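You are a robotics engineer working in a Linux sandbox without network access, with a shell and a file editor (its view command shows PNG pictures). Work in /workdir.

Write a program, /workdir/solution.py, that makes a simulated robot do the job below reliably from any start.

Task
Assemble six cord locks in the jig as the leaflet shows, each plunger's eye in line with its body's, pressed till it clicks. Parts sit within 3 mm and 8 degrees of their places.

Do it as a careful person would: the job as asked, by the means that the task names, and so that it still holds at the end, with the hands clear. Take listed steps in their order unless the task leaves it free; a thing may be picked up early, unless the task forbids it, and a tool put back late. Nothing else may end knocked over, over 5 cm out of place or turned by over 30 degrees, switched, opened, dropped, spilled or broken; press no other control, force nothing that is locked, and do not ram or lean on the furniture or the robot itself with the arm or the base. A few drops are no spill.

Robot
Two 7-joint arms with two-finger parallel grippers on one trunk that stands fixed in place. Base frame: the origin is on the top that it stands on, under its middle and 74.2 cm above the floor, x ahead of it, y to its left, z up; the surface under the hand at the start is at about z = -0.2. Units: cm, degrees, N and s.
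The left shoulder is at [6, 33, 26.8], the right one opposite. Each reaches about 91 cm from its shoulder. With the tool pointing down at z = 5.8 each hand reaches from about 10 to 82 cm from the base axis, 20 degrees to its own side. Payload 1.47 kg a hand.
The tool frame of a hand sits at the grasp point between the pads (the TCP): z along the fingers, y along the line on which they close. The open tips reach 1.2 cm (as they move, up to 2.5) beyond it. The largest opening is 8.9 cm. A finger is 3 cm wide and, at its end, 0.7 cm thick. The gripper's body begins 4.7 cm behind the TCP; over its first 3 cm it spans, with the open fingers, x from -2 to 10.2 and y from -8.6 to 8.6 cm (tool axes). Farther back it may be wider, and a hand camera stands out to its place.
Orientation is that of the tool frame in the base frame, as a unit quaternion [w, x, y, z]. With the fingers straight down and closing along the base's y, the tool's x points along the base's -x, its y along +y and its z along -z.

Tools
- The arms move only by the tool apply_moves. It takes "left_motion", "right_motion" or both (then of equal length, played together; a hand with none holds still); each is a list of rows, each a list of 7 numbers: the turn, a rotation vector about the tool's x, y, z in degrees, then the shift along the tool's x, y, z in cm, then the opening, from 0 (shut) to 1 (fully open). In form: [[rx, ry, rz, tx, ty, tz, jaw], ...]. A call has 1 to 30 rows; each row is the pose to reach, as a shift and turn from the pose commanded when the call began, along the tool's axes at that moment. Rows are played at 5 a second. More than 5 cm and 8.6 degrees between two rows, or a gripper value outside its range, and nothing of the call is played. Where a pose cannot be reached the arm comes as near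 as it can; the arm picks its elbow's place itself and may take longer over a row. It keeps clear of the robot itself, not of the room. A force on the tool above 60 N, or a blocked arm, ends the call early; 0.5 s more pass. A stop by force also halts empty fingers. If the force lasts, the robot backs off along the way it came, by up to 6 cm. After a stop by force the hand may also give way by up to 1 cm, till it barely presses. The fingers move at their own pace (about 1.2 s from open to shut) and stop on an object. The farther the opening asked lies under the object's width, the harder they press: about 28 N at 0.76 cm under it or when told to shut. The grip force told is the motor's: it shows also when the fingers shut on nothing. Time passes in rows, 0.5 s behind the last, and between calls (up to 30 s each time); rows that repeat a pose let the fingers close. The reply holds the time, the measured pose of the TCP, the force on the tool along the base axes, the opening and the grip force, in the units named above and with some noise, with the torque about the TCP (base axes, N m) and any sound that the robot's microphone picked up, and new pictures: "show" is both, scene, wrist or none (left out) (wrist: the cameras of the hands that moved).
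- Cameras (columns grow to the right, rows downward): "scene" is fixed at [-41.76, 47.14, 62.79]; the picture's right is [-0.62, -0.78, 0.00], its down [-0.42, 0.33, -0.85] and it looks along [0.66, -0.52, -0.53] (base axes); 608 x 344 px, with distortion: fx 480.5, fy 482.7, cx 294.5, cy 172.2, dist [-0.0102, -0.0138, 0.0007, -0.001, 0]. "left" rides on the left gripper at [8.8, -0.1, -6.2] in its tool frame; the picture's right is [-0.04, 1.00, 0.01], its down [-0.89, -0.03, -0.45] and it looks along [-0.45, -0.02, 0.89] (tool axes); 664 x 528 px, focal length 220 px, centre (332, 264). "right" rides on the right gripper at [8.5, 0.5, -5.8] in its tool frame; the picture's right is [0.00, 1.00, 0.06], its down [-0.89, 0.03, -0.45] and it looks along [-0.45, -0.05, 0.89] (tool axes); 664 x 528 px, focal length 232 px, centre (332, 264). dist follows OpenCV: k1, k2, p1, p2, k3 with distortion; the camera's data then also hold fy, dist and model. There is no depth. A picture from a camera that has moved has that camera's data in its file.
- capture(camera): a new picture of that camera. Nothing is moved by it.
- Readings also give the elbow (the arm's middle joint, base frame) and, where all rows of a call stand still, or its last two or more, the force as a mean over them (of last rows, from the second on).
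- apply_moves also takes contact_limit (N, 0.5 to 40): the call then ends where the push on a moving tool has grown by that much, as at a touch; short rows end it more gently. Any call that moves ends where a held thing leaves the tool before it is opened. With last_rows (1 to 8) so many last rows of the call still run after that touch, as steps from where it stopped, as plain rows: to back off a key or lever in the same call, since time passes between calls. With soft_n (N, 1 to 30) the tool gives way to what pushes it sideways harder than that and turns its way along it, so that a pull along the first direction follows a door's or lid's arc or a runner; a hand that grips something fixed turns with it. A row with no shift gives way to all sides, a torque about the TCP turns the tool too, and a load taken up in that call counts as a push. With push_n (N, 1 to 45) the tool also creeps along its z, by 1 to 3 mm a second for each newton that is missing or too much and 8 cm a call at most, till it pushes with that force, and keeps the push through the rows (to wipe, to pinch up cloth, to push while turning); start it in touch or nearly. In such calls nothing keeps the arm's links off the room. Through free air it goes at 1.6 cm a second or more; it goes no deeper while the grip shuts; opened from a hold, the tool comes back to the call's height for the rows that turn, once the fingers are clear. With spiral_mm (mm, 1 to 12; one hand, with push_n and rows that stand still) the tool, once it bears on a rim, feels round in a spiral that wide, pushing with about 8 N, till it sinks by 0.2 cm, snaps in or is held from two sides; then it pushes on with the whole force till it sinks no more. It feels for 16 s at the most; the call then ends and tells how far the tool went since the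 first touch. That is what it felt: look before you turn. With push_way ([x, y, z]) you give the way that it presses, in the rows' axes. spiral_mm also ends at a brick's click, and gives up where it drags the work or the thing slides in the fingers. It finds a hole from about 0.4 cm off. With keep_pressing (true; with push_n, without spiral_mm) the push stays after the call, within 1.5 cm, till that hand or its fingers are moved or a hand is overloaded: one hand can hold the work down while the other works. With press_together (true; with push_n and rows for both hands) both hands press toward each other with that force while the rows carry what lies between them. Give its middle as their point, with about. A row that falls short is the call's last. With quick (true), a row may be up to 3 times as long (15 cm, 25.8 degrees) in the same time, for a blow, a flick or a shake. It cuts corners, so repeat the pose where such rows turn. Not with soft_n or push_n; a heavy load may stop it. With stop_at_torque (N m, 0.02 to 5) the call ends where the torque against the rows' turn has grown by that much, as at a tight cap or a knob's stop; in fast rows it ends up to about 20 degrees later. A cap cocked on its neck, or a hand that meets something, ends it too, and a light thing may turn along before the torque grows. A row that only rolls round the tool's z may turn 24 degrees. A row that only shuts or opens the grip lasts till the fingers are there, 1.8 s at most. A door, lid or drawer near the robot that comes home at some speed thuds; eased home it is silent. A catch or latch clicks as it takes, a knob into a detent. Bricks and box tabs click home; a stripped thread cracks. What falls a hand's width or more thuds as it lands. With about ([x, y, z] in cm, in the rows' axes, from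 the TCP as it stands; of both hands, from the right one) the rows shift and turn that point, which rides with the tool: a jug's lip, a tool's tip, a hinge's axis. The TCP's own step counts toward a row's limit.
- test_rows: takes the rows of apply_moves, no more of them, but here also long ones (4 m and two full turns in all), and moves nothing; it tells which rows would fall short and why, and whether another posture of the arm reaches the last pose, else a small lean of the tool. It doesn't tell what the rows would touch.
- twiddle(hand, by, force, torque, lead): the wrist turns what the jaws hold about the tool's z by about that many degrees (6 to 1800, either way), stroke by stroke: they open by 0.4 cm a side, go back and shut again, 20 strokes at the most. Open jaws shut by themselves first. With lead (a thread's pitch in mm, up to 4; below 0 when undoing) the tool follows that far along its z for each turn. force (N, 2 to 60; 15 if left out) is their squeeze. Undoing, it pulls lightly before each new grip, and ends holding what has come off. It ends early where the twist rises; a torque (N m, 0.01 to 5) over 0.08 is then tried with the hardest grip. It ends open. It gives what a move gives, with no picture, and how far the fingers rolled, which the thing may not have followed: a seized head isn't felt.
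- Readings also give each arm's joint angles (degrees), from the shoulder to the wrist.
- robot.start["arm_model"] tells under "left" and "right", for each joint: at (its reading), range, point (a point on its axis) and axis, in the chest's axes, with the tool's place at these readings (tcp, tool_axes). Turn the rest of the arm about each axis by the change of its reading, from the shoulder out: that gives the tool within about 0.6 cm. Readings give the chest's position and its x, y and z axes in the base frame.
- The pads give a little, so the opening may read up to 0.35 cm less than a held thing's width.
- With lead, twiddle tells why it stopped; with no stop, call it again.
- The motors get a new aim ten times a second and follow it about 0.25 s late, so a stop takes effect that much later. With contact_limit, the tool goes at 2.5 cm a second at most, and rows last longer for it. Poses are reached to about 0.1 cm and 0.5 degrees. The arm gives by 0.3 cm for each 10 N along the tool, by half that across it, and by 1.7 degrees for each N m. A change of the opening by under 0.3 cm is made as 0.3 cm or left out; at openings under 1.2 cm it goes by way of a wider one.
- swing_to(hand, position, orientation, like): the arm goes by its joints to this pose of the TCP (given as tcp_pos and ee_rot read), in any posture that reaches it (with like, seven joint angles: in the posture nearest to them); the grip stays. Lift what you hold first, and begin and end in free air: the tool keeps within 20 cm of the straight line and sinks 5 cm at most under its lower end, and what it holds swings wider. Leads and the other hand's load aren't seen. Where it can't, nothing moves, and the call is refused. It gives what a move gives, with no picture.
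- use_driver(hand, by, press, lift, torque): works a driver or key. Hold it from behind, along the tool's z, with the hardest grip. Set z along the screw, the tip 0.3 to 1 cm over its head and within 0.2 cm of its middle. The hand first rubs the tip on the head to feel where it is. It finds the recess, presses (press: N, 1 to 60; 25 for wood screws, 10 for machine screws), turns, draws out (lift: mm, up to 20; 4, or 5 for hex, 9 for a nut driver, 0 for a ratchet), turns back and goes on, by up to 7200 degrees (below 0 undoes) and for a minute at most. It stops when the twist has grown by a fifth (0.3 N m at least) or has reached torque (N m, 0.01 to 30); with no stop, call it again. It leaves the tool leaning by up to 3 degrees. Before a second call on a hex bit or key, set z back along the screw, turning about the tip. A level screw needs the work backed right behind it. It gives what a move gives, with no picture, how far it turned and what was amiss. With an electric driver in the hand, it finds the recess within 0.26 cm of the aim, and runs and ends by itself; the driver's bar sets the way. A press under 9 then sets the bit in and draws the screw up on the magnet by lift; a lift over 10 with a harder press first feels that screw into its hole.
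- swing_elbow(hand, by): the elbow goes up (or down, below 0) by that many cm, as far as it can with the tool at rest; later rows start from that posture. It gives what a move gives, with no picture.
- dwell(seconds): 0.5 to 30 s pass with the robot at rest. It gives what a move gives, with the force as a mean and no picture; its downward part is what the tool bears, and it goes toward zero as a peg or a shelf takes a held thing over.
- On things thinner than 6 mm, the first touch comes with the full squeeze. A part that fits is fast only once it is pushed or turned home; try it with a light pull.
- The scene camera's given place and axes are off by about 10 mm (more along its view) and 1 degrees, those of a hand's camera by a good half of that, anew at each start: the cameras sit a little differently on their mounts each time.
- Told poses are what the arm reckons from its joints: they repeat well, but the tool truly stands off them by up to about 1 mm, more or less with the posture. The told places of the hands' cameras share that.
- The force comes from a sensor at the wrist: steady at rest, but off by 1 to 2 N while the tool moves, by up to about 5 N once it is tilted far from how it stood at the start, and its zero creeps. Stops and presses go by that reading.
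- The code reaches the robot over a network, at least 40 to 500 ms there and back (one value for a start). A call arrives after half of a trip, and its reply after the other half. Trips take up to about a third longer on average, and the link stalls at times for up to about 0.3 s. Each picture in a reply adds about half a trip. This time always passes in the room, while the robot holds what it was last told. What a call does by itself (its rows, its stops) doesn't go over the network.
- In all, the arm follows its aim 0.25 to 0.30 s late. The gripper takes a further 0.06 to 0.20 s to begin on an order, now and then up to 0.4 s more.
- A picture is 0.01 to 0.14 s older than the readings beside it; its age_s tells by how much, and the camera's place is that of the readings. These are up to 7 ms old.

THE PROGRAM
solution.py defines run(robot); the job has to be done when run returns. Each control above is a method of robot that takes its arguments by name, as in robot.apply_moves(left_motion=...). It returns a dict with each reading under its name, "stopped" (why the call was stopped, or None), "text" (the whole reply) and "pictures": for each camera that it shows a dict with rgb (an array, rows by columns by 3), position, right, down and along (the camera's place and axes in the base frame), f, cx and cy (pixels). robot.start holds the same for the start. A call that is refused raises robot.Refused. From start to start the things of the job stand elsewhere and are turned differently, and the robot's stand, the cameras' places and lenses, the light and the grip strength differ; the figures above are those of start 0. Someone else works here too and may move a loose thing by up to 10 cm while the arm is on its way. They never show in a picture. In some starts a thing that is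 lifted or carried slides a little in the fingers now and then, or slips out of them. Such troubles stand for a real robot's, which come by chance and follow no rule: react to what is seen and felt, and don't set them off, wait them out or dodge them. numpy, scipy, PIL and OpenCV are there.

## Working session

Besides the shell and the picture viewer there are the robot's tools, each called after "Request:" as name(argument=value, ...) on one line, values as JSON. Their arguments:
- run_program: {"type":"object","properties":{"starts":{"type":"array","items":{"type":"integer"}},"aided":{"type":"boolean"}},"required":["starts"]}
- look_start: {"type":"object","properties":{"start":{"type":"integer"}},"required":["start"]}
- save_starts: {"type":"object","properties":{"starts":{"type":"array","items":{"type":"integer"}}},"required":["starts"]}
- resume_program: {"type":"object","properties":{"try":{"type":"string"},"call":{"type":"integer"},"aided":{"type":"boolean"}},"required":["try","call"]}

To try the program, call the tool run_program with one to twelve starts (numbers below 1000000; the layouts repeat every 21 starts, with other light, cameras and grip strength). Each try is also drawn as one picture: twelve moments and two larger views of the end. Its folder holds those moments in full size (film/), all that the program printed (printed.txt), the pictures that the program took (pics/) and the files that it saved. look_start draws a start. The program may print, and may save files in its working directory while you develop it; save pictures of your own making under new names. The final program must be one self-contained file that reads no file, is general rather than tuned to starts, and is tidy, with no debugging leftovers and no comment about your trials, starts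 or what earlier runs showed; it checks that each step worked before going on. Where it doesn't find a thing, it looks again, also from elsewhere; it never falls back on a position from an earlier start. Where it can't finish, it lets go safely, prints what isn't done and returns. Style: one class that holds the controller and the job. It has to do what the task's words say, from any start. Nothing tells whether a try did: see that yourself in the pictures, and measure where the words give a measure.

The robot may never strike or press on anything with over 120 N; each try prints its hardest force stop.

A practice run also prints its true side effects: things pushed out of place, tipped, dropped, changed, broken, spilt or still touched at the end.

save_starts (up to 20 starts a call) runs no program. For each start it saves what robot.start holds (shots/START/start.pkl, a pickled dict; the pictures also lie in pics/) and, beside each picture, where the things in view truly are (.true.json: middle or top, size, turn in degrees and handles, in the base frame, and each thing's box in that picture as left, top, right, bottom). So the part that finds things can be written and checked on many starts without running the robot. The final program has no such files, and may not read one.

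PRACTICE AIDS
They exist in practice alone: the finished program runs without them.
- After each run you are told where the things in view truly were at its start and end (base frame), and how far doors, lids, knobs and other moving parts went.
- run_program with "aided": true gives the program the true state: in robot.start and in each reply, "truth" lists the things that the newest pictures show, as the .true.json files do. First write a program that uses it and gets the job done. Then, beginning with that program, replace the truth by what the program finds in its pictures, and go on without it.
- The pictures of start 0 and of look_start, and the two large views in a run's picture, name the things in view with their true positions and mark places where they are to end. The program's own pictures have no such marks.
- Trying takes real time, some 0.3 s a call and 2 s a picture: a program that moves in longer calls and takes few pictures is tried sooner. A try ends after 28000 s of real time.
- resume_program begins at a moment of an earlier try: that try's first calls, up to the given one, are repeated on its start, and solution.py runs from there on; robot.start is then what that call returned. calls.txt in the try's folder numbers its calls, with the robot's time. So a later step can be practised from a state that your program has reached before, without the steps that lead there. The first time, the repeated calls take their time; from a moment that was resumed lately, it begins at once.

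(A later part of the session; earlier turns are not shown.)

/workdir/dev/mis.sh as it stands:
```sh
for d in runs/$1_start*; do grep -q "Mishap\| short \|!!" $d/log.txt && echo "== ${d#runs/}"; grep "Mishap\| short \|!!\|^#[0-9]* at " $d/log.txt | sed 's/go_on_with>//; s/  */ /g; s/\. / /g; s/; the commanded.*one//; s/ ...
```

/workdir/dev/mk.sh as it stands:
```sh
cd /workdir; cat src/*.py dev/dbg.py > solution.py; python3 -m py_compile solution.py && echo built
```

```bash
cd /workdir && cp solution.py dev/final_v3.py && sed -n 400,900p solution.py
```

```text
        """Balls that cover the gripper and its camera, with or without the finger ends."""
        one = [[0, 4.2, -7.1, 1.3], [0, 2.7, -5.9, 1.2], [0, 1.1, -4.6, 1.6]]
        if fingers:
            one += [[x, 0.5, z, 0.9] for x in (-0.9, 0.9) for z in (-0.6, -1.9, -3.2)]
        one = np.array(one) + [0, gap / 2, self.tip_reach(gap), 0]
        camera = np.r_[arm.mount[:3, 3] - 1.8 * arm.mount[:3, 2], 2.6]
        balls = np.r_[PALM_BALLS, [camera], one, one * [1, -1, 1, 1]]
        if fingers and arm.load:
            balls = np.r_[balls, [np.r_[arm.load.middle, 1.4]]]
        return balls

    def hand_gap(self, arm, pose, gap, solids, fingers=True):
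        balls = self.hand_balls(arm, gap, fingers)
        return clearance(placed(pose, balls[:, :3]), balls[:, 3], solids)

    def arm_balls(self, arm, joints):
        """Middles and radii of the balls on the arm, followed by those on its hand."""
        links, hand = self.links(arm, joints), self.hand_balls(arm, arm.gap)
        middles = placed(links[..., ARM_BALLS[:, 0].astype(int), :, :],
                         (ARM_BALLS[:, 1:4] * [1, arm.axes[0, 2], 1] + arm.points[0])[:, None])[..., 0, :]
        return (np.concatenate([middles, placed(links[..., 7, :, :] @ arm.tool, hand[:, :3])], -2),
                np.r_[ARM_BALLS[:, 4], hand[:, 3]])

    def gaps(self, arm, joints, other_joints=None):
        """For each posture: the gap to the robot itself, of the links to the room, of the hand."""
        middles, radii = self.arm_balls(arm, joints)
        other, count = self.other(arm), len(ARM_BALLS)
        theirs, their_radii = self.arm_balls(
            other, self.joints(other) if other_joints is None else other_joints)

        def between(mine, far, far_radii):
            apart = np.linalg.norm(middles[:, mine, None] - far[..., None, :, :], axis=-1)
            return (apart - radii[mine, None] - far_radii).min((1, 2))

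        own = np.min([between(slice(16, None), middles[:, :2], radii[:2]) - 3.2,
                      between(slice(16, None), middles[:, 2:10], radii[2:10]) - 2.0,
                      between(slice(count + 1, None), middles[:, 10:18], radii[10:18]) + 1.5,
                      between(slice(5, None), theirs, their_radii) - 2.2,
                      clearance(middles[:, 5:], radii[5:], self.trunk)], axis=0)
        room = self.furniture() + self.fences
        return (own, clearance(middles[:, 5:count], radii[5:count], room),
                clearance(middles[:, count:], radii[count:], room + self.feet + self.part_boxes()))

    @staticmethod
    def margins(arm, joints):
        return np.minimum(joints - arm.limits[:, 0], arm.limits[:, 1] - joints)

    def strain(self, arm, joints, other_joints=None):
        """How awkward each posture is; infinite where it is not allowed."""
        own, room, _ = self.gaps(arm, joints, other_joints)
        margin, wanted = self.margins(arm, joints), np.array([60, 30, 60, 12, 40, 30, 30])
        elbow = placed(self.links(arm, joints)[:, 3], arm.points[3:4])[:, 0]
        cost = (4 * np.sum(np.maximum(0, 1 - margin / wanted) ** 2, 1)
                + ((57 - elbow[:, 2]) / 20) ** 2 + np.sum((joints[:, [2, 4]] / 150) ** 2, 1)
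                + (np.maximum(0, 4 - own) / 2) ** 2 + 3 * np.maximum(0, 0.6 - own)
                + (np.maximum(0, 7 - room) / 3) ** 2)
        allowed = (own > -1.6) & (room > 2.5) & (margin.min(1) > 2.5) & (elbow[:, 2] > 26)
        return np.where(allowed, cost, np.inf)

    def postures(self, arm, pose):
        """Allowed postures for a pose while the other arm is parked, with their strain."""
        joints = self.inverse(arm, pose)
        if not len(joints):
            return joints, np.zeros(0)
        cost = self.strain(arm, joints, self.parking(self.other(arm)))
        return joints[np.isfinite(cost)], cost[np.isfinite(cost)]

    def least_strain(self, arm, pose):
        key = tuple(np.round(pose[:3] * [20, 20, 20, 1]).flat)
        if key not in arm.strains:
            arm.strains[key] = self.postures(arm, pose)[1].min(initial=np.inf)
        failures = sum(failed is arm and np.abs((pose - there) * [8, 8, 8, 1]).max() < 3
                       for failed, there in self.setbacks)
        return arm.strains[key] + 5 * failures

    @staticmethod
    def upright(arm, heading, last, bend=130):
        """A compact posture with the tool high up and pointing down."""
        return np.array([arm.axes[0, 2] * heading, -40, 0, bend, 0, 220 - bend, last], float)

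    def parking(self, arm):
        """The posture in which an idle arm faces away from the work."""
        work = (self.jig.pose[:3, 3] if self.jig else 30 * X) - arm.points[0]
        away = np.degrees(np.arctan2(work[1], work[0])) + 80 * arm.axes[0, 2]
        return self.upright(arm, away, self.joints(arm)[6], 95)

    # ---------------------------------------------------------------- motion

    @staticmethod
    def line(start, end, step=4.5, spin=None):
        """Poses along a straight way; spin is the turn about the vertical taken on it."""
        turned = end[:3, :3] @ start[:3, :3].T
        if spin is None:
            spin = np.degrees(np.arctan2(turned[1, 0] - turned[0, 1], turned[0, 0] + turned[1, 1]))
        rest, shift = turn_vector(turn(Z, -spin) @ turned), end[:3, 3] - start[:3, 3]
        count = int(max(np.linalg.norm(shift) / step, np.linalg.norm(rest + spin * Z) / 8)) + 1
        share = np.arange(1, count + 1) / count
        tilts = Rotation.from_rotvec(np.outer(share, rest), degrees=True).as_matrix()
        return list(pose_of(start[:3, 3] + np.outer(share, shift),
                            turn(Z, share * spin) @ tilts @ start[:3, :3]))

    @staticmethod
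    def rows(arm, poses):
        steps = np.linalg.inv(arm.aim) @ np.array(poses)
        opening = np.full(len(steps), np.clip(arm.gap / WIDEST, 0, 1))
        return {arm.hand + "_motion":
                np.c_[turn_vector(steps[:, :3, :3]), steps[:, :3, 3], opening].tolist()}

    def listen(self):
        self.clicks += any(word in str(self.reply.get("heard")) for word in ("snap", "click"))

    def arrived(self, arm, way):
        """Note where on its way the arm is now aimed, and tell whether that is the end."""
        told, stopped = self.told_pose(arm), self.reply["stopped"]
        goal = min(way, key=lambda pose: np.linalg.norm(pose - told)) if stopped else way[-1]
        off = np.linalg.inv(goal) @ told
        off = np.r_[off[:3, 3], turn_vector(off[:3, :3])]
        beyond = off - np.clip(off, -LEAST_STEP, LEAST_STEP)
        on_way = np.all(np.abs(beyond) < 7 * LEAST_STEP) and (not stopped or "row's line" in stopped)
        arm.aim = goal @ small_pose(beyond) if on_way else told
        self.listen()
        if arm.load and self.reply[arm.hand + "_finger_gap"] < arm.gap + 0.15:
            arm.load, self.last_seen = None, arm.aim[:3, 3]
            raise RuntimeError("the part slipped out of the fingers")
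        return on_way and not stopped

    def play(self, arm, poses, **options):
        """Take the tool through the poses; False if it was stopped or fell short."""
        for first in range(0, len(poses), 30):
            chunk = poses[first:first + 30]
            self.reply = self.robot.apply_moves(**self.rows(arm, chunk), **options)
            if not self.arrived(arm, chunk):
                return False
        return True

    def slide(self, arm, goal, step=4.5, **options):
        return self.play(arm, self.line(arm.aim, goal, step), **options)

    def close_in(self, arm, goal, step=1.0, **options):
        """Slide to a true pose, allowing for the errors of the joint readings."""
        return self.slide(arm, np.linalg.inv(self.sag(arm, self.joints(arm), arm.errors)) @ goal, step, **options)

    def set_gap(self, arm, gap):
        arm.gap = gap
        self.play(arm, [arm.aim] * 2)
        return self.reply[arm.hand + "_finger_gap"]

    def way_is_free(self, arm, joints):
        """Whether a run of postures keeps its distance, or at least what its ends have."""
        fading = np.linalg.norm(self.forward(arm, joints)[:, None, :3, 3]
                                - self.forward(arm, joints[[0, -1]])[:, :3, 3], axis=-1)
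        for gap, wanted in zip(self.gaps(arm, joints), (2.0, 3.5, 1.8)):
            if np.any(gap < np.minimum(wanted, (gap[[0, -1]] - 0.3 + 0.1 * fading).min(1))):
                return False
        return self.margins(arm, joints[1:]).min() > 2

    def trail(self, arm, joints, poses):
        """The posture in which the arm ends if its tool follows the poses; None if it cannot."""
        trail = [joints]
        for pose in poses:
            joints = self.follow(arm, joints, pose)
            if joints is None or np.abs(joints - trail[-1]).max() > 35 or self.margins(arm, joints).min() < 0:
                return None
            trail.append(joints)
        return joints if self.way_is_free(arm, np.array(trail)) else None

    def retreat(self, arm, joints, pose):
        """The stop to which the tool can edge away from a pose where the arm is hemmed in."""
        def nudged(by):
            return pose_of(pose[:3, 3] + by[:3], turn(Z, 4 * by[3]) @ pose[:3, :3])

        poses, nudges = [pose], 1.5 * unit(list(itertools.product((0, 1, -1), repeat=4)))
        while len(poses) < 16 and self.gaps(arm, joints[None])[0] < (4 if poses[1:] else 2.5):
            near = [self.follow(arm, joints, nudged(by)) for by in np.eye(5)]
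            if any(posture is None for posture in near):
                break
            trials = near[4] + nudges @ (near[:4] - near[4])
            gaps = np.c_[np.transpose(self.gaps(arm, trials)), self.margins(arm, trials) / 2]
            best = np.argmin(np.sum(np.maximum(0, 5 - gaps) ** 2, 1))
            if best == 0:
                break
            joints, pose = trials[best], nudged(nudges[best])
            poses.append(pose)
        return Record(joints=joints, poses=poses)

    def back_off(self, arm):
        self.play(arm, self.retreat(arm, self.joints(arm), arm.aim).poses[1:])

    @staticmethod
    def to_open_space(arm, pose):
        """The level shift that brings a pose to the free space in front of the arm."""
        return np.r_[[29, arm.points[0, 1] / 3] - pose[:2, 3], 0]

    def straight_ways(self, arm, goal, *onward):
        """Yield the free ways of the tool to a pose and onward, low ones first, each with its last posture."""
        spin = angle_about(Z, arm.aim[:3, 1], goal[:3, 1])
        for lift, bow in ((None, 0), (0, 0), (3, 0), (3, 0.6), (9, 0), (9, 1)):
            for by in sorted(spin + np.array([0, 360, -360]), key=abs)[:2]:
                if lift is None:
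                    poses = self.line(arm.aim, goal, spin=by)
                else:
                    height = max(arm.aim[2, 3], goal[2, 3]) + lift
                    begin, end = (raised(pose, height - pose[2, 3]) for pose in (arm.aim, goal))
                    across = self.line(begin, end, spin=by)
                    half = (len(across) + 1) // 2
                    via, share = across[half - 1], half / len(across)
                    via = pose_of(bow * self.to_open_space(arm, via)) @ via
                    poses = (self.line(arm.aim, begin) + self.line(begin, via, spin=by * share)
                             + self.line(via, end, spin=by * (1 - share)) + self.line(end, goal))
                joints = self.trail(arm, self.joints(arm), poses)
                if joints is not None and onward:
                    joints = self.trail(arm, joints, onward)
                if joints is not None:
                    yield [*poses, *onward], joints

    def ways_out(self, arm, joints, pose):
        """The stops that the tool can reach from a pose by going up and toward open space."""
        stops = [Record(joints=joints, poses=[pose])]
        for lift, share in ((6, 0), (15, 0), (27, 0), (2, 0.5), (9, 0.5), (9, 1)):
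            top = raised(pose, lift)
            poses = [pose, *self.line(pose, top),
                     *self.line(top, pose_of(share * self.to_open_space(arm, top)) @ top)]
            stops.append(Record(joints=self.trail(arm, joints, poses), poses=poses))
        return [stop for stop in stops if stop.joints is not None]

    def swing_cost(self, arm, start, end):
        """What speaks against a swing: nearness to the robot itself; infinite if it is not free."""
        joints = np.linspace(start, end, int(np.abs(end - start)[:6].max() / 3) + 12)
        way = self.forward(arm, joints)[:, :3, 3]
        chord = way[-1] - way[0]
        share = np.clip((way - way[0]) @ chord / max(chord @ chord, 1e-6), 0, 1)
        if (np.linalg.norm(way - way[0] - np.outer(share, chord), axis=1).max() > 18
                or way[:, 2].min() < way[[0, -1], 2].min() - 4 or not self.way_is_free(arm, joints)):
            return np.inf
        return 80 * max(0, 4 - self.gaps(arm, joints)[0].min())

    def route(self, arm, goals, refused):
        """The best chain of stops, joined by swings, from here to one of the goals; or None."""
        starts, between = self.ways_out(arm, self.joints(arm), arm.aim), []
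        for joints in np.linspace(starts[0].joints, goals[0].joints, 3):
            heading = angle_about(Z, X, self.forward(arm, joints)[:3, 3] - arm.points[0])
            joints = self.upright(arm, heading, joints[6])
            between.append(Record(joints=joints, poses=[self.forward(arm, joints)]))
        chains = [(first, *via, last) for first in starts for last in goals
                  for count in range(4) for via in itertools.combinations(between, count)]
        costs = np.array([12.0 * (len(chain[0].poses) + len(chain[-1].poses)) for chain in chains])
        unchecked = {}
        for i, chain in enumerate(chains):
            for a, b in zip(chain, chain[1:]):
                costs[i] += np.linalg.norm(a.joints - b.joints) + 40
                unchecked.setdefault((id(a), id(b)), []).append(i)
        while np.isfinite(costs.min()):
            chain = chains[costs.argmin()]
            legs = [(a, b) for a, b in zip(chain, chain[1:]) if (id(a), id(b)) in unchecked]
            if not legs:
                return chain
            a, b = legs[0]
            alike = sum((550 / (1 + np.abs(leg - [a.joints, b.joints]).max())) ** 2 for leg in refused)
            costs[unchecked.pop((id(a), id(b)))] += alike + self.swing_cost(arm, a.joints, b.joints)
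        return None

    def swing_leg(self, arm, joints, pose, splits=2):
        """One swing to a pose and posture, made in halves where the robot refuses it whole."""
        try:
            self.reply = self.robot.swing_to(
                hand=arm.hand, position=pose[:3, 3].tolist(), like=joints.tolist(),
                orientation=np.roll(Rotation.from_matrix(pose[:3, :3]).as_quat(), 1).tolist())
        except self.robot.Refused:
            if not splits:
                raise
            half = (self.joints(arm) + joints) / 2
            return (self.swing_leg(arm, half, self.forward(arm, half), splits - 1)
                    and self.swing_leg(arm, joints, pose, splits - 1))
        return self.arrived(arm, [pose]) and np.abs(self.joints(arm) - joints).max() < 20

    def swing(self, arm, joints, pose):
        """Bring the tool to a pose and the arm to a posture; False if there is no free way."""
        goals, refused = self.ways_out(arm, joints, pose), []
        for _ in range(6):
            stops = self.route(arm, goals, refused)
            if not stops or not self.play(arm, stops[0].poses[1:]):
                return False
            try:
                for stop in stops[1:]:
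                    if not self.swing_leg(arm, stop.joints, stop.poses[-1]):
                        return False
                return self.play(arm, stop.poses[-2::-1])
            except self.robot.Refused:
                refused.append(np.array([self.joints(arm), stop.joints]))
        return False

    def park(self, arm):
        goal = self.parking(arm)
        if np.abs(self.joints(arm) - goal).max() < 10:
            return True
        self.back_off(arm)
        return self.swing(arm, goal, self.forward(arm, goal))

    def travel(self, arm, pose, hover=0.0):
        """Bring the tool through free air to a pose, or over it, with the other arm parked.

        A hand that carries a part keeps low, so it rather puts up with an awkward posture.
        """
        (joints, cost), goal = self.postures(arm, pose), raised(pose, hover)
        if not len(joints) or not self.park(self.other(arm)):
            return False
        rank = cost + np.linalg.norm(joints - self.joints(arm), axis=1) / 300
        for tolerated in cost.min() + np.array([5 if arm.load else 1, 5, 10, 50]):
            self.back_off(arm)
            best, untried = joints[rank.argmin()], rank.min() < 100
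            rank[np.abs(joints - best).max(1) < 20] += 100
            over = self.follow(arm, best, goal)
            if over is None:
                continue
            gate = self.retreat(arm, over, goal)
            for poses, last in itertools.islice(self.straight_ways(arm, *gate.poses[::-1]), 2):
                last = self.follow(arm, last, pose)
                if last is not None and self.strain(arm, last[None])[0] < tolerated:
                    if self.play(arm, poses):
                        return True
                    break
            if untried and self.swing(arm, gate.joints, gate.poses[-1]) and self.play(arm, gate.poses[-2::-1]):
                return True
        return False

    def hover(self, arm, pose):
        if not self.travel(arm, pose, HOVER):
            self.setbacks.append((arm, pose))
            raise RuntimeError("the arm found no free way")

    def easiest(self, options, patience=600):
        """Yield options (arm, pose, cost), best first, with the arm's strain counted in."""
        queue = [(option.cost, i, False) for i, option in enumerate(options)]
        heapq.heapify(queue)
        while queue:
            cost, i, counted = heapq.heappop(queue)
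            if counted:
                options[i].cost = cost
                yield options[i]
            elif patience > 0:
                patience -= 1
                cost += self.least_strain(options[i].arm, options[i].pose)
                if np.isfinite(cost):
                    heapq.heappush(queue, (cost, i, True))

    # --------------------------------------------------------------- cameras

    @staticmethod
    def told_camera(picture):
        axes = np.transpose([picture["right"], picture["down"], picture["along"]])
        return pose_of(picture["position"], Rotation.from_matrix(axes).as_matrix())

    def make_view(self, arm, picture):
        view = Record(arm=arm, rgb=np.ascontiguousarray(picture["rgb"], np.uint8), f=picture["f"],
                      centre=np.array([picture["cx"], picture["cy"]]) - 0.5,
                      told=self.told_camera(picture), tool=self.told_pose(arm),
                      joints=self.joints(arm), gap=self.reply[arm.hand + "_finger_gap"], marks=None)
        self.locate_view(view)
        return view

    def locate_view(self, view):
        """Work out where a picture was truly taken, and what the hand hides of it."""
        arm = view.arm
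        view.pose = self.sag(arm, view.joints, arm.errors) @ view.told @ small_pose(arm.errors[:6])
        tool = view.pose @ np.linalg.inv(arm.mount)
        inner, tip = view.gap / 2, self.tip_reach(view.gap)
        outlines = [[(2.4, y, z) for y in (-5.3, 5.3) for z in (-4.6, -7.5)]]
        for side in (1, -1):
            outlines += [[(1.6, side * (inner + y), tip - z) for y, z in corners] for corners in (
                ((-0.1, -0.1), (0.8, -0.1), (1.4, 4), (-0.1, 4)),
                ((-0.1, 4), (2, 3.8), (5.3, 7), (0, 7.5), (-1.5, 6)))]
        view.free = np.ones(view.rgb.shape[:2], np.uint8)
        for outline in outlines:
            corners = placed(tool, np.r_[outline, np.multiply(outline, [-1, 1, 1])])
            cv2.fillConvexPoly(view.free, cv2.convexHull(np.int32(self.project(view, corners))), 0)

    def look(self, arm):
        """A picture from a hand that has come to rest."""
        self.play(arm, [arm.aim], show="wrist")
        return self.make_view(arm, self.reply["pictures"][arm.hand])

    @staticmethod
    def project(view, points):
        local = (points - view.pose[:3, 3]) @ view.pose[:3, :3]
        return view.centre + view.f * local[..., :2] / np.maximum(local[..., 2:], 0.05)

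    @staticmethod
    def pick_pixels(image, pixels):
        """The image's values at a grid of pixel places; zero outside it."""
        return cv2.remap(image, np.float32(np.clip(pixels, -9, 9999)), None, cv2.INTER_LINEAR)

    @staticmethod
    def grid(plane, across, down, step):
        """Points of a frame's x-y plane, as rows (y) by columns (x)."""
        x, y = np.meshgrid(np.arange(*across, step), np.arange(*down, step))
        return plane[:3, 3] + x[..., None] * plane[:3, 0] + y[..., None] * plane[:3, 1]

    def in_sight(self, view, points, solids=()):
        """Which points of a grid the picture shows, with none of the boxes in front of them."""
        seen = self.pick_pixels(view.free * np.uint8(255), self.project(view, points)) == 255
        return seen & ~self.screened(view, points, solids)

    @staticmethod
    def screened(view, points, solids):
        hidden = np.zeros(points.shape[:-1], bool)
        for solid in solids:
            eye = (view.pose[:3, 3] - solid.pose[:3, 3]) @ solid.pose[:3, :3]
            rays = (points - view.pose[:3, 3]) @ solid.pose[:3, :3] + 1e-9
            enter, leave = 0.0, 1.0
            for i in range(3):
                a, b = (solid.half[i] - eye[i]) / rays[..., i], (-solid.half[i] - eye[i]) / rays[..., i]
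                enter, leave = np.maximum(enter, np.minimum(a, b)), np.minimum(leave, np.maximum(a, b))
            hidden |= enter < leave
        return hidden

    def match_new_views(self):
        """Pair up the landmarks of each new picture with those of the earlier ones."""
        finder, matcher = cv2.SIFT_create(1200, 3, 0.015, 10, 1.6, True), cv2.BFMatcher()
        for j, view in enumerate(self.views):
            if view.marks is not None:
                continue
            marks, view.looks = finder.detectAndCompute(
                cv2.cvtColor(view.rgb, cv2.COLOR_RGB2GRAY), cv2.erode(view.free, np.ones((9, 9))))
            view.marks = (np.reshape([mark.pt for mark in marks], (-1, 2)) - view.centre) / view.f
            for i, earlier in enumerate(self.views[:j]):
                if min(len(earlier.marks), len(view.marks)) < 10:
                    continue
                pairs = np.reshape([[i, j, *earlier.marks[a.queryIdx], *view.marks[a.trainIdx]]
                                    for a, b in matcher.knnMatch(earlier.looks, view.looks, k=2)
                                    if a.distance < 0.75 * b.distance], (-1, 6))
                moved = np.linalg.norm(pairs[:, 2:4] - pairs[:, 4:], axis=1) > 0.02
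                self.matches = np.r_[self.matches, pairs[moved]]

    @staticmethod
    def cross_rays(cameras, matches):
        """For matched landmarks: how far the rays miss (pixels), where they meet, if that is sound."""
        first, second = (cameras[matches[:, k].astype(int)] for k in (0, 1))
        a, b = (np.einsum("nij,nj->ni", camera[:, :3, :2], marks) + camera[:, :3, 2]
                for camera, marks in ((first, matches[:, 2:4]), (second, matches[:, 4:])))
        base, normal = second[:, :3, 3] - first[:, :3, 3], np.cross(a, b)
        slopes = [np.einsum("nji,nj->ni", camera[:, :3, :2], np.cross(base, ray))
                  for camera, ray in ((first, b), (second, a))]
        miss = 240 * np.sum(normal * base, 1) / (np.linalg.norm(np.hstack(slopes), axis=1) + 1e-9)
        depths = np.array([np.sum(np.cross(base, ray) * normal, 1) for ray in (b, a)])
        depths /= np.sum(normal ** 2, 1) + 1e-12
        sound = np.all((depths > 6) & (depths < 90), 0) & (np.sum(unit(a) * unit(b), 1) < 0.99)
        return miss, first[:, :3, 3] + a * depths[0][:, None], sound

    def calibrate(self):
        """Find the errors of the camera mounts and joint readings; return the landmarks' places."""
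        self.match_new_views()
        arms = list(self.arms.values())
        told = np.array([view.told for view in self.views])
        joints = np.array([view.joints for view in self.views])
        owned = [np.array([view.arm is arm for view in self.views]) for arm in arms]
        spread = np.tile([1.0] * 3 + [0.7] * 3 + [0.015] * 6, 2)

        def cameras(errors):
            poses = told.copy()
            for arm, mine, own in zip(arms, owned, errors.reshape(2, 12)):
                poses[mine] = self.sag(arm, joints[mine], own) @ told[mine] @ small_pose(own[:6])
            return poses

        errors = np.concatenate([arm.errors for arm in arms])
        miss, _, sound = self.cross_rays(cameras(errors), self.matches)
        matches = self.matches[sound & (np.abs(miss) < 30)]
        for tolerance in np.geomspace(8, 0.1, 20).clip(0.35):
            miss = self.cross_rays(cameras(errors), matches)[0]
            weight = 1 / np.sqrt(tolerance ** 2 + miss ** 2)
            slopes = np.transpose([(self.cross_rays(cameras(errors + step), matches)[0] - miss) * 1e4
                                   for step in 1e-4 * np.eye(24)])
            errors = errors - np.linalg.lstsq(np.r_[slopes * weight[:, None], np.diag(1 / spread)],
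                                              np.r_[miss * weight, errors / spread], rcond=None)[0]
        for arm, own in zip(arms, errors.reshape(2, 12)):
            mounts = np.array([np.linalg.inv(v.tool) @ v.told for v in self.views if v.arm is arm])
            mean = Rotation.from_matrix(mounts[:, :3, :3]).mean().as_matrix()
            arm.errors, arm.mount = own, pose_of(mounts[:, :3, 3].mean(0), mean) @ small_pose(own[:6])
        for view in self.views:
            self.locate_view(view)
        miss, points, sound = self.cross_rays(cameras(errors), matches)
        return points[sound & (np.abs(miss) < 1)]

    # ------------------------------------------------- fitting shapes to edges

    def find_edges(self, view, shape, pose, scale, reach, solids=()):
        """Where the picture has the shape's edges: their points, pixels, normals and contrast."""
        points, tangents = visible_edges(shape, (view.pose[:3, 3] - pose[:3, 3]) @ pose[:3, :3] / scale)
        world = placed(pose, points * scale)
        pixels = self.project(view, world)
        along = self.project(view, placed(pose, (points + tangents) * scale)) - pixels
        normals = unit(along) @ [[0, 1], [-1, 0]]
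        steps = np.arange(-reach - 2, reach + 2.1, 0.5)
        places = pixels[:, None] + steps[:, None] * normals[:, None]
        profile = np.mean([self.pick_pixels(view.rgb, places + share * along[:, None])
                           for share in (-0.33, 0, 0.33)], axis=0)
        slope = ndimage.gaussian_filter1d(profile, 1.3, axis=1, order=1, mode="nearest")
        slope = np.linalg.norm(slope - 0.5 * slope.mean(2, keepdims=True), axis=2)
        peaks = (slope == ndimage.maximum_filter1d(slope, 3)) & (np.abs(steps) <= reach)
        best = np.argmax(peaks * slope / (1 + (steps / reach) ** 2), 1).clip(1)
        before, at, after = (slope[np.arange(len(best)), best + k] for k in (-1, 0, 1))
        shift = steps[best] + 0.25 * (after - before) / np.maximum(2 * at - before - after, 1e-6)
```

```bash
cd /workdir && sh dev/mk.sh && cat dev/dbg.py
```

```text
built


import pickle, traceback, time
np.set_printoptions(precision=2, suppress=True, linewidth=200, legacy='1.25')
NAMES = {'body': 'cord lock body', 'spring': 'small spring', 'plunger': 'loose plunger'}
class Dbg(CordLockJob):
    kept = []
    def look(s, a):
        v = super().look(a); v.truth = s.reply.get('truth'); v.true_tool = s.tool_pose(a); return v
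    def arrived(s, a, way):
        ok = super().arrived(a, way); goal = way[-1]
        if not ok and not s.reply['stopped']:
            off = np.linalg.inv(goal) @ s.told_pose(a)
            print(f'#{s.calls[0]} short', a.hand, goal[:3, 3].round(), off[:3, 3].round(1), turn_vector(off[:3, :3]).round(), s.joints(a).round(), 'gaps', np.ravel(s.gaps(a, s.joints(a)[None])).round(1))
        return ok
    def note(s, tag, part, views=None, **k):
        if tag == 'mishap':
            print(f'#{s.calls[0]} at', '>'.join(f.name for f in traceback.extract_tb(part.__traceback__)[1:]))
            return
        views = [] if views is None else views if isinstance(views, list) else [views]
        txt = ''; u = None
        if 'plan' in k:
            p = k.pop('plan'); g = p.grip
            txt = f"{p.arm.hand} cost {p.cost:.1f} lean {180 - tilt(g.pose):.0f}/{180 - tilt(p.pose):.0f} camz {g.pose[2,0]:.1f} open {g.opening - g.width:.1f} load {np.linalg.inv(g.hold)[:3,3]} goal {p.goal[:3,3]}"
        if views and views[-1].truth:
            T = [t for t in views[-1].truth if t['name'] == NAMES[part.kind]]
            if T:
                u = min(T, key=lambda t: np.linalg.norm(t['centre'] - s.middle(part)))
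                tl = tilt(part.pose)
                yaw = angle_about(Z, X, part.pose[:3, 0]) if tl < 45 else angle_about(Z, -Y, part.pose[:3, 2])
                txt += f"err {s.middle(part) - u['centre']} tilt {tl:.0f}/{u['tilt']} dyaw {wrap(yaw - u['yaw'], 180):.1f} jigyaw {wrap(u['yaw'] - angle_about(Z, X, s.jig.pose[:3, 0]), 180):.1f}"
        print(f"#{s.calls[0]} {s.reply['time_s']:.0f}s {tag} {part.colour} {part.kind} {np.round(s.middle(part), 1)} {txt}", ' '.join(f'{a}={np.round(np.float64(b), 2) if not isinstance(b, (str, bool, type(None))) else b}' for a, b in k.items()))
        for v in views:
            w = Record(**v.__dict__); w.free = None; w.arm = v.arm.hand
            s.kept.append(Record(tag=tag, call=s.calls[0], view=w, kind=part.kind, colour=part.colour, pose=part.pose.copy(), truth=u, info=k,
                                 parts=[Record(kind=p.kind, colour=p.colour, pose=p.pose.copy(), nest=None) for p in s.parts if p is not part]))
def run(robot):
    import builtins
    calls, swings, out = [0], [], open('log.txt', 'w')
    globals()['print'] = lambda *a: builtins.print(*a, file=out, flush=True)
    for name in ('apply_moves', 'swing_to'):
        def wrapped(f=getattr(robot, name), name=name, **k):
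            if name == 'swing_to':
                a = J.arms[k['hand']]; swings.append(Record(call=calls[0], hand=k['hand'], start=J.joints(a), other=J.joints(J.other(a)), k=k, gap=a.gap, why=None, end=None))
            try: r = f(**k)
            except robot.Refused as e:
                if name == 'swing_to': swings[-1].why = str(e)
                raise
            calls[0] += 1
            if name == 'swing_to': swings[-1].end = r[k['hand'] + '_joint angles']
            if (r.get('stopped') and 'contact_limit' not in k) or (r.get('heard') and 'push_n' not in k): print(f'#{calls[0]} !! {name}', r.get('stopped'), r.get('heard'))
            return r
        setattr(robot, name, wrapped)
    J = Dbg(robot); J.calls = calls; t0 = time.process_time()
    try: J.assemble()
    except Exception: print(traceback.format_exc()); builtins.print(traceback.format_exc()[-600:])
    finally:
        builtins.print('cpu', round(time.process_time() - t0), 'clicked', sum(n.clicked for n in J.nests), 'refused', sum(bool(s.why) for s in swings), '/', len(swings), 'mishaps', open('log.txt').read().count('Mishap'))
        for v in J.views: v.free = v.looks = None
        J.robot = Record(start=robot.start); pickle.dump((J.__dict__, J.kept, swings), open('J.pkl', 'wb'))
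```

Request:
run_program(starts=[25212,15754], aided=true)

```text
start 25212: the program ran to its end; ended at 1806 s after 734 calls; force stops 0; side effects: none; picture: runs/047_start25212/film.png
truly, at the start (base frame, cm): cord lock body middle [14.8, -1.9, 0.3], turned -102.0 degrees; small spring middle [25.5, -8.5, -0.3], turned -170.0 degrees; cord lock body middle [5.5, -9.3, 0.3], turned 14.0 degrees; cord lock body middle [34.9, -9.2, 0.3], turned -177.0 degrees; cord lock body middle [20.9, -38.3, 0.3], turned 154.0 degrees; cord lock body middle [36.2, -33.7, 0.3], turned -63.0 degrees; cord lock body middle [22.5, -26.8, 0.3], turned -35.0 degrees; loose plunger middle [17.4, -15.2, -0.3], turned 86.0 degrees; loose plunger middle [34.7, -21.6, -0.3], turned 167.0 degrees; loose plunger middle [24.0, -13.8, -0.3], turned 123.0 degrees; loose plunger middle [33.4, 25.2, -0.3], turned -30.0 degrees; loose plunger middle [25.2, 7.7, 0.6], turned -27.0 degrees; loose plunger middle [41.2, 1.5, -0.3], turned -88.0 degrees; leaflet middle [54.1, -8.6, 12.4], turned -107.0 degrees; plunger rack middle [34.1, 3.9, 1.2], turned -102.0 degrees; stock box middle [64.6, 19.4, 2.0], turned -111.0 degrees
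truly, at the end (base frame, cm): cord lock body middle [22.8, -3.8, 0.9], turned -102.0 degrees; cord lock body middle [23.6, 0.0, 0.9], turned 78.0 degrees; cord lock body middle [22.0, -7.5, 0.9], turned -102.0 degrees; cord lock body middle [21.2, -11.3, 0.9], turned 78.0 degrees; loose plunger middle [22.0, -7.5, 2.2], turned -102.0 degrees; loose plunger middle [21.2, -11.3, 2.2], turned -101.0 degrees; loose plunger middle [22.8, -3.8, 2.2], turned -103.0 degrees; loose plunger middle [23.6, 0.0, 2.2], turned -103.0 degrees; loose plunger middle [25.1, 7.4, 2.2], turned -103.0 degrees; loose plunger middle [24.3, 3.7, 2.2], turned -102.0 degrees
cpu 180 clicked 6 refused 0 / 44 mishaps 0

start 15754: the program ran to its end; ended at 2113 s after 853 calls; force stops 0; side effects: none; picture: runs/047_start15754/film.png
truly, at the start (base frame, cm): cord lock body middle [17.4, -50.7, 0.8], turned -41.0 degrees; small spring middle [24.7, -31.1, 0.2], turned -77.0 degrees; cord lock body middle [38.1, -47.6, 0.8], turned -109.0 degrees; small spring middle [47.8, -31.0, 0.2], turned -163.0 degrees; cord lock body middle [16.7, -31.5, 0.8], turned 54.0 degrees; cord lock body middle [25.9, -53.6, 0.8], turned -5.0 degrees; cord lock body middle [45.1, -56.8, 0.8], turned -118.0 degrees; small spring middle [35.7, -34.5, 0.2], turned 150.0 degrees; cord lock body middle [48.0, -48.8, 0.8], turned -125.0 degrees; small spring middle [38.0, -58.9, 0.2], turned 125.0 degrees; loose plunger middle [35.6, -1.3, 0.2], turned -32.0 degrees; loose plunger middle [15.9, -26.1, 0.2], turned 29.0 degrees; loose plunger middle [24.4, -16.6, 0.2], turned -109.0 degrees; loose plunger middle [44.4, -11.9, 0.2], turned 79.0 degrees; loose plunger middle [16.0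, -10.4, 0.2], turned 38.0 degrees; loose plunger middle [23.0, -51.8, 0.2], turned -160.0 degrees
truly, at the end (base frame, cm): cord lock body middle [28.5, -18.2, 1.3], turned 99.0 degrees; cord lock body middle [31.1, -36.0, 1.3], turned 96.0 degrees; cord lock body middle [29.5, -25.3, 1.3], turned 99.0 degrees; cord lock body middle [30.0, -28.8, 1.3], turned 98.0 degrees; cord lock body middle [30.6, -32.4, 1.3], turned 99.0 degrees; cord lock body middle [29.0, -21.8, 1.3], turned -82.0 degrees; loose plunger middle [30.6, -32.4, 2.6], turned -82.0 degrees; loose plunger middle [31.1, -36.0, 2.6], turned -82.0 degrees; loose plunger middle [30.0, -28.8, 2.6], turned -82.0 degrees; loose plunger middle [29.5, -25.3, 2.6], turned -81.0 degrees; loose plunger middle [28.5, -18.2, 2.6], turned -82.0 degrees; loose plunger middle [29.0, -21.8, 2.6], turned -80.0 degrees
cpu 225 clicked 6 refused 0 / 55 mishaps 2
```

```bash
cd /workdir && sh dev/mis.sh 047; grep -n "short\|!!" runs/047_start25212/log.txt runs/047_start15754/log.txt | cut -c1-260; grep -n -B6 -A6 "Mishap" runs/047_start15754/log.txt | cut -c1-240
```

```text
== 047_start15754
#480 !! row 11 (right hand): the held thing left the tool
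Mishap: the part slipped out of the fingers
#480 at fit_part>insert>hover>travel>play>arrived>arrived
Mishap: the arm found no free way
#687 at fit_part>pick_up>hover
runs/047_start25212/log.txt:8:#133 369s lower blue body [25.1  7.5  4.5]  x=0.0 y=0.0 short=-0.03 depth=0.91 force=[ 0.1 -0.1  1.7] stop=False
runs/047_start25212/log.txt:14:#158 426s lower red body [24.4  3.7  4.5]  x=0.0 y=0.0 short=0.71 depth=0.91 force=[-0.5  0.4 -0.6] stop=True
runs/047_start25212/log.txt:15:#161 432s lower red body [24.4  3.7  4.5]  x=0.13 y=0.0 short=0.05 depth=0.91 force=[2.3 2.  2.8] stop=False
runs/047_start25212/log.txt:21:#185 489s lower yellow body [23.6 -0.1  4.4]  x=0.0 y=0.0 short=0.72 depth=0.91 force=[-0.2  0.5  0.9] stop=True
runs/047_start25212/log.txt:22:#188 495s lower yellow body [23.6 -0.1  4.4]  x=0.13 y=0.0 short=0.01 depth=0.91 force=[-0.5  0.8  4.1] stop=False
runs/047_start25212/log.txt:28:#212 546s lower yellow body [22.7 -3.8  4.4]  x=0.0 y=0.0 short=-0.01 depth=0.91 force=[-1.   1.1  3. ] stop=False
runs/047_start25212/log.txt:34:#241 616s lower blue body [22.  -7.6  4.4]  x=0.0 y=0.0 short=0.66 depth=0.91 force=[0.  0.5 0. ] stop=True
runs/047_start25212/log.txt:35:#244 622s lower blue body [22.  -7.6  4.4]  x=0.13 y=0.0 short=0.72 depth=0.91 force=[-0.1  0.4  0.9] stop=True
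runs/047_start25212/log.txt:36:#247 628s lower blue body [22.  -7.6  4.4]  x=-0.13 y=0.0 short=-0.01 depth=0.91 force=[-0.1  0.6  2. ] stop=False
runs/047_start25212/log.txt:42:#275 704s lower red body [ 21.2 -11.3   4.5]  x=0.0 y=0.0 short=-0.03 depth=0.91 force=[-0.5  0.4  1.8] stop=False
runs/047_start25212/log.txt:48:#300 764s lower steel spring [25.1  7.4  5.8]  x=0.0 y=0.0 short=-0.07 depth=0.55 force=[-0.3  0.   0.2] stop=False
runs/047_start25212/log.txt:54:#322 821s lower steel spring [24.3  3.7  5.9]  x=0.0 y=0.0 short=0.01 depth=0.55 force=[-0.2  0.4 -0.2] stop=False
runs/047_start25212/log.txt:60:#347 890s lower steel spring [23.5 -0.1  5.9]  x=0.0 y=0.0 short=0.05 depth=0.55 force=[-0.4  0.6 -0.2] stop=False
runs/047_start25212/log.txt:66:#367 940s lower steel spring [22.7 -3.9  5.9]  x=0.0 y=0.0 short=0.03 depth=0.55 force=[-0.5  0.   0.2] stop=False
runs/047_start25212/log.txt:72:#387 982s lower steel spring [22.  -7.5  5.9]  x=0.0 y=0.0 short=-0.02 depth=0.55 force=[-0.6  0.3 -0.2] stop=False
runs/047_start25212/log.txt:78:#409 1036s lower steel spring [ 21.2 -11.2   5.9]  x=0.0 y=0.0 short=-0.0 depth=0.55 force=[-1.1  0.3  0. ] stop=False
runs/047_start25212/log.txt:84:#432 1096s lower blue plunger [25.1  7.5  5.8]  x=0.0 y=0.0 short=0.21 depth=0.98 force=[-0.2  0.1  0.8] stop=False
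runs/047_start25212/log.txt:95:#475 1192s lower red plunger [24.3  3.7  5.8]  x=0.0 y=0.0 short=0.24 depth=0.98 force=[0.  1.1 0.3] stop=False
runs/047_start25212/log.txt:105:#517 1289s lower yellow plunger [23.5 -0.1  5.8]  x=0.0 y=0.0 short=0.21 depth=0.98 force=[-0.6  0.9  0.2] stop=False
runs/047_start25212/log.txt:120:#576 1426s lower yellow plunger [22.8 -3.8  5.8]  x=0.0 y=0.0 short=0.21 depth=0.98 force=[-0.4  0.8  0.2] stop=False
runs/047_start25212/log.txt:135:#648 1585s lower blue plunger [21.9 -7.6  5.8]  x=0.0 y=0.0 short=0.2 depth=0.98 force=[-0.7  0.   0.2] stop=False
runs/047_start25212/log.txt:145:#690 1678s lower red plunger [ 21.2 -11.3   5.7]  x=0.0 y=0.0 short=0.21 depth=0.98 force=[-0.1  0.8  0.9] stop=False
runs/047_start15754/log.txt:5:#114 332s lower blue body [ 28.4 -18.2   4.8]  x=0.0 y=0.0 short=-0.02 depth=0.85 force=[-0.8 -0.7  3. ] stop=False
runs/047_start15754/log.txt:11:#138 388s lower red body [ 29.  -21.7   4.8]  x=0.0 y=0.0 short=-0.06 depth=0.85 force=[-0.5  0.   1.4] stop=False
runs/047_start15754/log.txt:17:#170 469s lower yellow body [ 29.5 -25.3   4.8]  x=0.0 y=0.0 short=0.57 depth=0.85 force=[-1.1 -0.2 -0.3] stop=True
runs/047_start15754/log.txt:18:#173 475s lower yellow body [ 29.5 -25.3   4.8]  x=0.13 y=0.0 short=0.71 depth=0.85 force=[-1.5  0.7  0.5] stop=True
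runs/047_start15754/log.txt:19:#176 481s lower yellow body [ 29.5 -25.3   4.8]  x=-0.13 y=0.0 short=-0.07 depth=0.85 force=[-1.7 -0.7  0.9] stop=False
runs/047_start15754/log.txt:25:#205 553s lower yellow body [ 30.  -28.8   4.8]  x=0.0 y=0.0 short=-0.12 depth=0.85 force=[-0.6 -0.3  0.4] stop=False
runs/047_start15754/log.txt:31:#229 613s lower blue body [ 30.6 -32.4   4.9]  x=0.0 y=0.0 short=0.56 depth=0.85 force=[-1.9 -0.7  2.4] stop=True
runs/047_start15754/log.txt:32:#232 619s lower blue body [ 30.6 -32.4   4.9]  x=0.13 y=0.0 short=0.52 depth=0.85 force=[-0.6 -0.1  0.6] stop=True
runs/047_start15754/log.txt:33:#235 625s lower blue body [ 30.6 -32.4   4.9]  x=-0.13 y=0.0 short=0.64 depth=0.85 force=[-0.7 -0.6  0.7] stop=True
runs/047_start15754/log.txt:34:#238 630s lower blue body [ 30.6 -32.4   4.9]  x=0.0 y=0.13 short=0.65 depth=0.85 force=[-0.8 -0.4  0.9] stop=True
runs/047_start15754/log.txt:35:#241 636s lower blue body [ 30.6 -32.4   4.9]  x=0.0 y=-0.13 short=-0.07 depth=0.85 force=[-0.3 -1.1  0.3] stop=False
runs/047_start15754/log.txt:41:#265 692s lower red body [ 31.1 -35.9   4.8]  x=0.0 y=0.0 short=0.61 depth=0.85 force=[-0.6 -0.5  0.7] stop=True
runs/047_start15754/log.txt:42:#268 698s lower red body [ 31.1 -35.9   4.8]  x=0.13 y=0.0 short=-0.04 depth=0.85 force=[-0.3 -0.1  0.3] stop=False
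runs/047_start15754/log.txt:48:#293 755s lower steel spring [ 28.5 -18.2   6.1]  x=0.0 y=0.0 short=0.01 depth=0.52 force=[-0.2 -0.5  0.4] stop=False
runs/047_start15754/log.txt:54:#317 815s lower steel spring [ 28.9 -21.8   6.1]  x=0.0 y=0.0 short=-0.0 depth=0.52 force=[-0.9 -0.7  0.2] stop=False
runs/047_start15754/log.txt:60:#340 873s lower steel spring [ 29.6 -25.3   6.1]  x=0.0 y=0.0 short=-0.03 depth=0.52 force=[-0.3 -0.2  0.2] stop=False
runs/047_start15754/log.txt:66:#361 932s lower steel spring [ 30.1 -28.9   6.1]  x=0.0 y=0.0 short=-0.03 depth=0.52 force=[-0.4 -0.2  0.4] stop=False
runs/047_start15754/log.txt:72:#382 988s lower steel spring [ 30.6 -32.4   6.1]  x=0.0 y=0.0 short=0.01 depth=0.52 force=[-0.1 -0.4  0.3] stop=False
runs/047_start15754/log.txt:78:#402 1037s lower steel spring [ 31.  -36.    6.1]  x=0.0 y=0.0 short=0.03 depth=0.52 force=[-0.3 -0.3  0.3] stop=False
runs/047_start15754/log.txt:84:#424 1095s lower blue plunger [ 28.4 -18.2   6.1]  x=0.0 y=0.0 short=0.2 depth=0.92 force=[-0.1  0.2  0.2] stop=False
runs/047_start15754/log.txt:95:#480 !! apply_moves stopped in row 11 (right hand): the held thing left the tool; the commanded pose is now the measured one None
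runs/047_start15754/log.txt:106:#530 1369s lower red plunger [ 28.9 -21.7   6. ]  x=0.0 y=0.0 short=0.21 depth=0.92 force=[-0.3  0.2 -0.1] stop=False
runs/047_start15754/log.txt:118:#602 1539s lower yellow plunger [ 29.5 -25.2   6.1]  x=0.0 y=0.0 short=0.21 depth=0.92 force=[-0.9 -0.3 -0.3] stop=False
runs/047_start15754/log.txt:128:#659 1676s lower yellow plunger [ 30.  -28.9   6. ]  x=0.0 y=0.0 short=0.15 depth=0.92 force=[-1.7 -0.9  0.3] stop=False
runs/047_start15754/log.txt:145:#738 1854s lower blue plunger [ 30.5 -32.3   6. ]  x=0.0 y=0.0 short=0.18 depth=0.92 force=[-0.9  0.3 -0.1] stop=False
runs/047_start15754/log.txt:158:#815 2036s lower red plunger [ 31.  -35.9   6. ]  x=0.0 y=0.0 short=0.23 depth=0.92 force=[-0.8  0.3 -0.5] stop=False
90-#453 1158s aside red plunger [ 23.  -51.8   0.1] right cost 3.9 lean 0/0 camz 0.0 open 0.9 load [-1.62 -0.    2.35] goal [ 16.33 -55.05  -0.04] 
91-#456 1171s hover red plunger [ 23.  -51.8   0.1]  quality=0.78 moved=0.07
92-#472 1211s inspect red plunger [ 17.2 -54.8   0.1]  quality=0.46 spot=1.0
93-#472 1211s plan red plunger [ 17.2 -54.8   0.1] right cost 3.9 lean 60/21 camz 0.9 open 0.9 load [-0.49 -0.    3.63] goal [ 28.93 -21.78   1.59] 
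94-#475 1219s hover red plunger [ 17.2 -54.8   0.1]  quality=0.69 moved=0.05
95-#480 !! apply_moves stopped in row 11 (right hand): the held thing left the tool; the commanded pose is now the measured one None
96:Mishap: the part slipped out of the fingers
97-#480 at go_on_with>fit_part>insert>hover>travel>play>arrived>arrived
98-#482 1235s bore red body [ 28.9 -21.8   1.3] err [ 0.03  0.02 -0.04] tilt 0/0 dyaw -0.5 jigyaw 0.5 tint=0.84 head=0.04 coil=0.51
99-#500 1281s inspect red plunger [ 19.5 -54.1   0.2]  quality=0.43 spot=1.0
100-#500 1281s aside red plunger [ 19.5 -54.1   0.2] right cost 4.5 lean 8/7 camz 0.1 open 0.9 load [ 1.   -0.    2.66] goal [ 16.29 -54.66  -0.05] 
101-#502 1292s hover red plunger [ 19.5 -54.1   0.2]  quality=0.57 moved=0.03
102-#519 1341s inspect red plunger [ 17.2 -54.8   0.2]  quality=0.39 spot=1.0
--
129-#667 1693s exam yellow plunger [ 30.  -28.8   2.6] err [-0.05 -0.02 -0.15] tilt 1/0 dyaw 0.1 jigyaw -0.5 quality=0.69
130-#672 1704s press yellow plunger [ 30.  -28.8   2.6]  force=[-0.8 -0.5  7.9] at=[ 0.01 -0.06  0.05] heard=None
131-#673 1707s press yellow plunger [ 30.  -28.8   2.6]  force=[-1.4  2.3 16.2] at=[-0.04 -0.14 -0.07] heard=snap
132-#681 1720s exam yellow plunger [ 30.  -28.9   2.5] err [ 0.04 -0.05 -0.13] tilt 1/0 dyaw 0.5 jigyaw -0.5 quality=0.73
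133-#687 1732s inspect blue plunger [35.6 -1.3  0.1] err [ 0.02  0.02 -0.09] tilt 81/81 dyaw 0.2 jigyaw 49.5 quality=0.58 spot=1.0
134-#687 1732s plan blue plunger [35.6 -1.3  0.1] right cost 5.9 lean 45/36 camz 0.7 open 0.9 load [-0.12 -0.    3.43] goal [ 30.56 -32.41   1.59] 
135:Mishap: the arm found no free way
136-#687 at go_on_with>fit_part>pick_up>hover
137-#691 1742s bore blue body [ 30.6 -32.4   1.3] err [-0.04 -0.01 -0.04] tilt 0/0 dyaw 3.5 jigyaw -3.5 tint=0.95 head=0.06 coil=0.41
138-#708 1780s inspect blue plunger [35.6 -1.3  0.1] err [ 0.02  0.02 -0.09] tilt 81/81 dyaw 0.1 jigyaw 49.5 quality=0.48 spot=1.0
139-#708 1780s aside blue plunger [35.6 -1.3  0.1] left cost 5.1 lean 0/0 camz 0.0 open 0.9 load [ 1.62 -0.    2.35] goal [40.34 -1.85 -0.04] 
140-#710 1787s hover blue plunger [35.6 -1.3  0.1] err [ 0.02  0.02 -0.09] tilt 81/81 dyaw 0.1 jigyaw 49.5 quality=0.66 moved=0.05
141-#725 1821s inspect blue plunger [39.5 -1.3  0.1] err [ 0.04 -0.03 -0.09] tilt 81/81 dyaw 1.1 jigyaw -40.5 quality=0.51 spot=1.0
```

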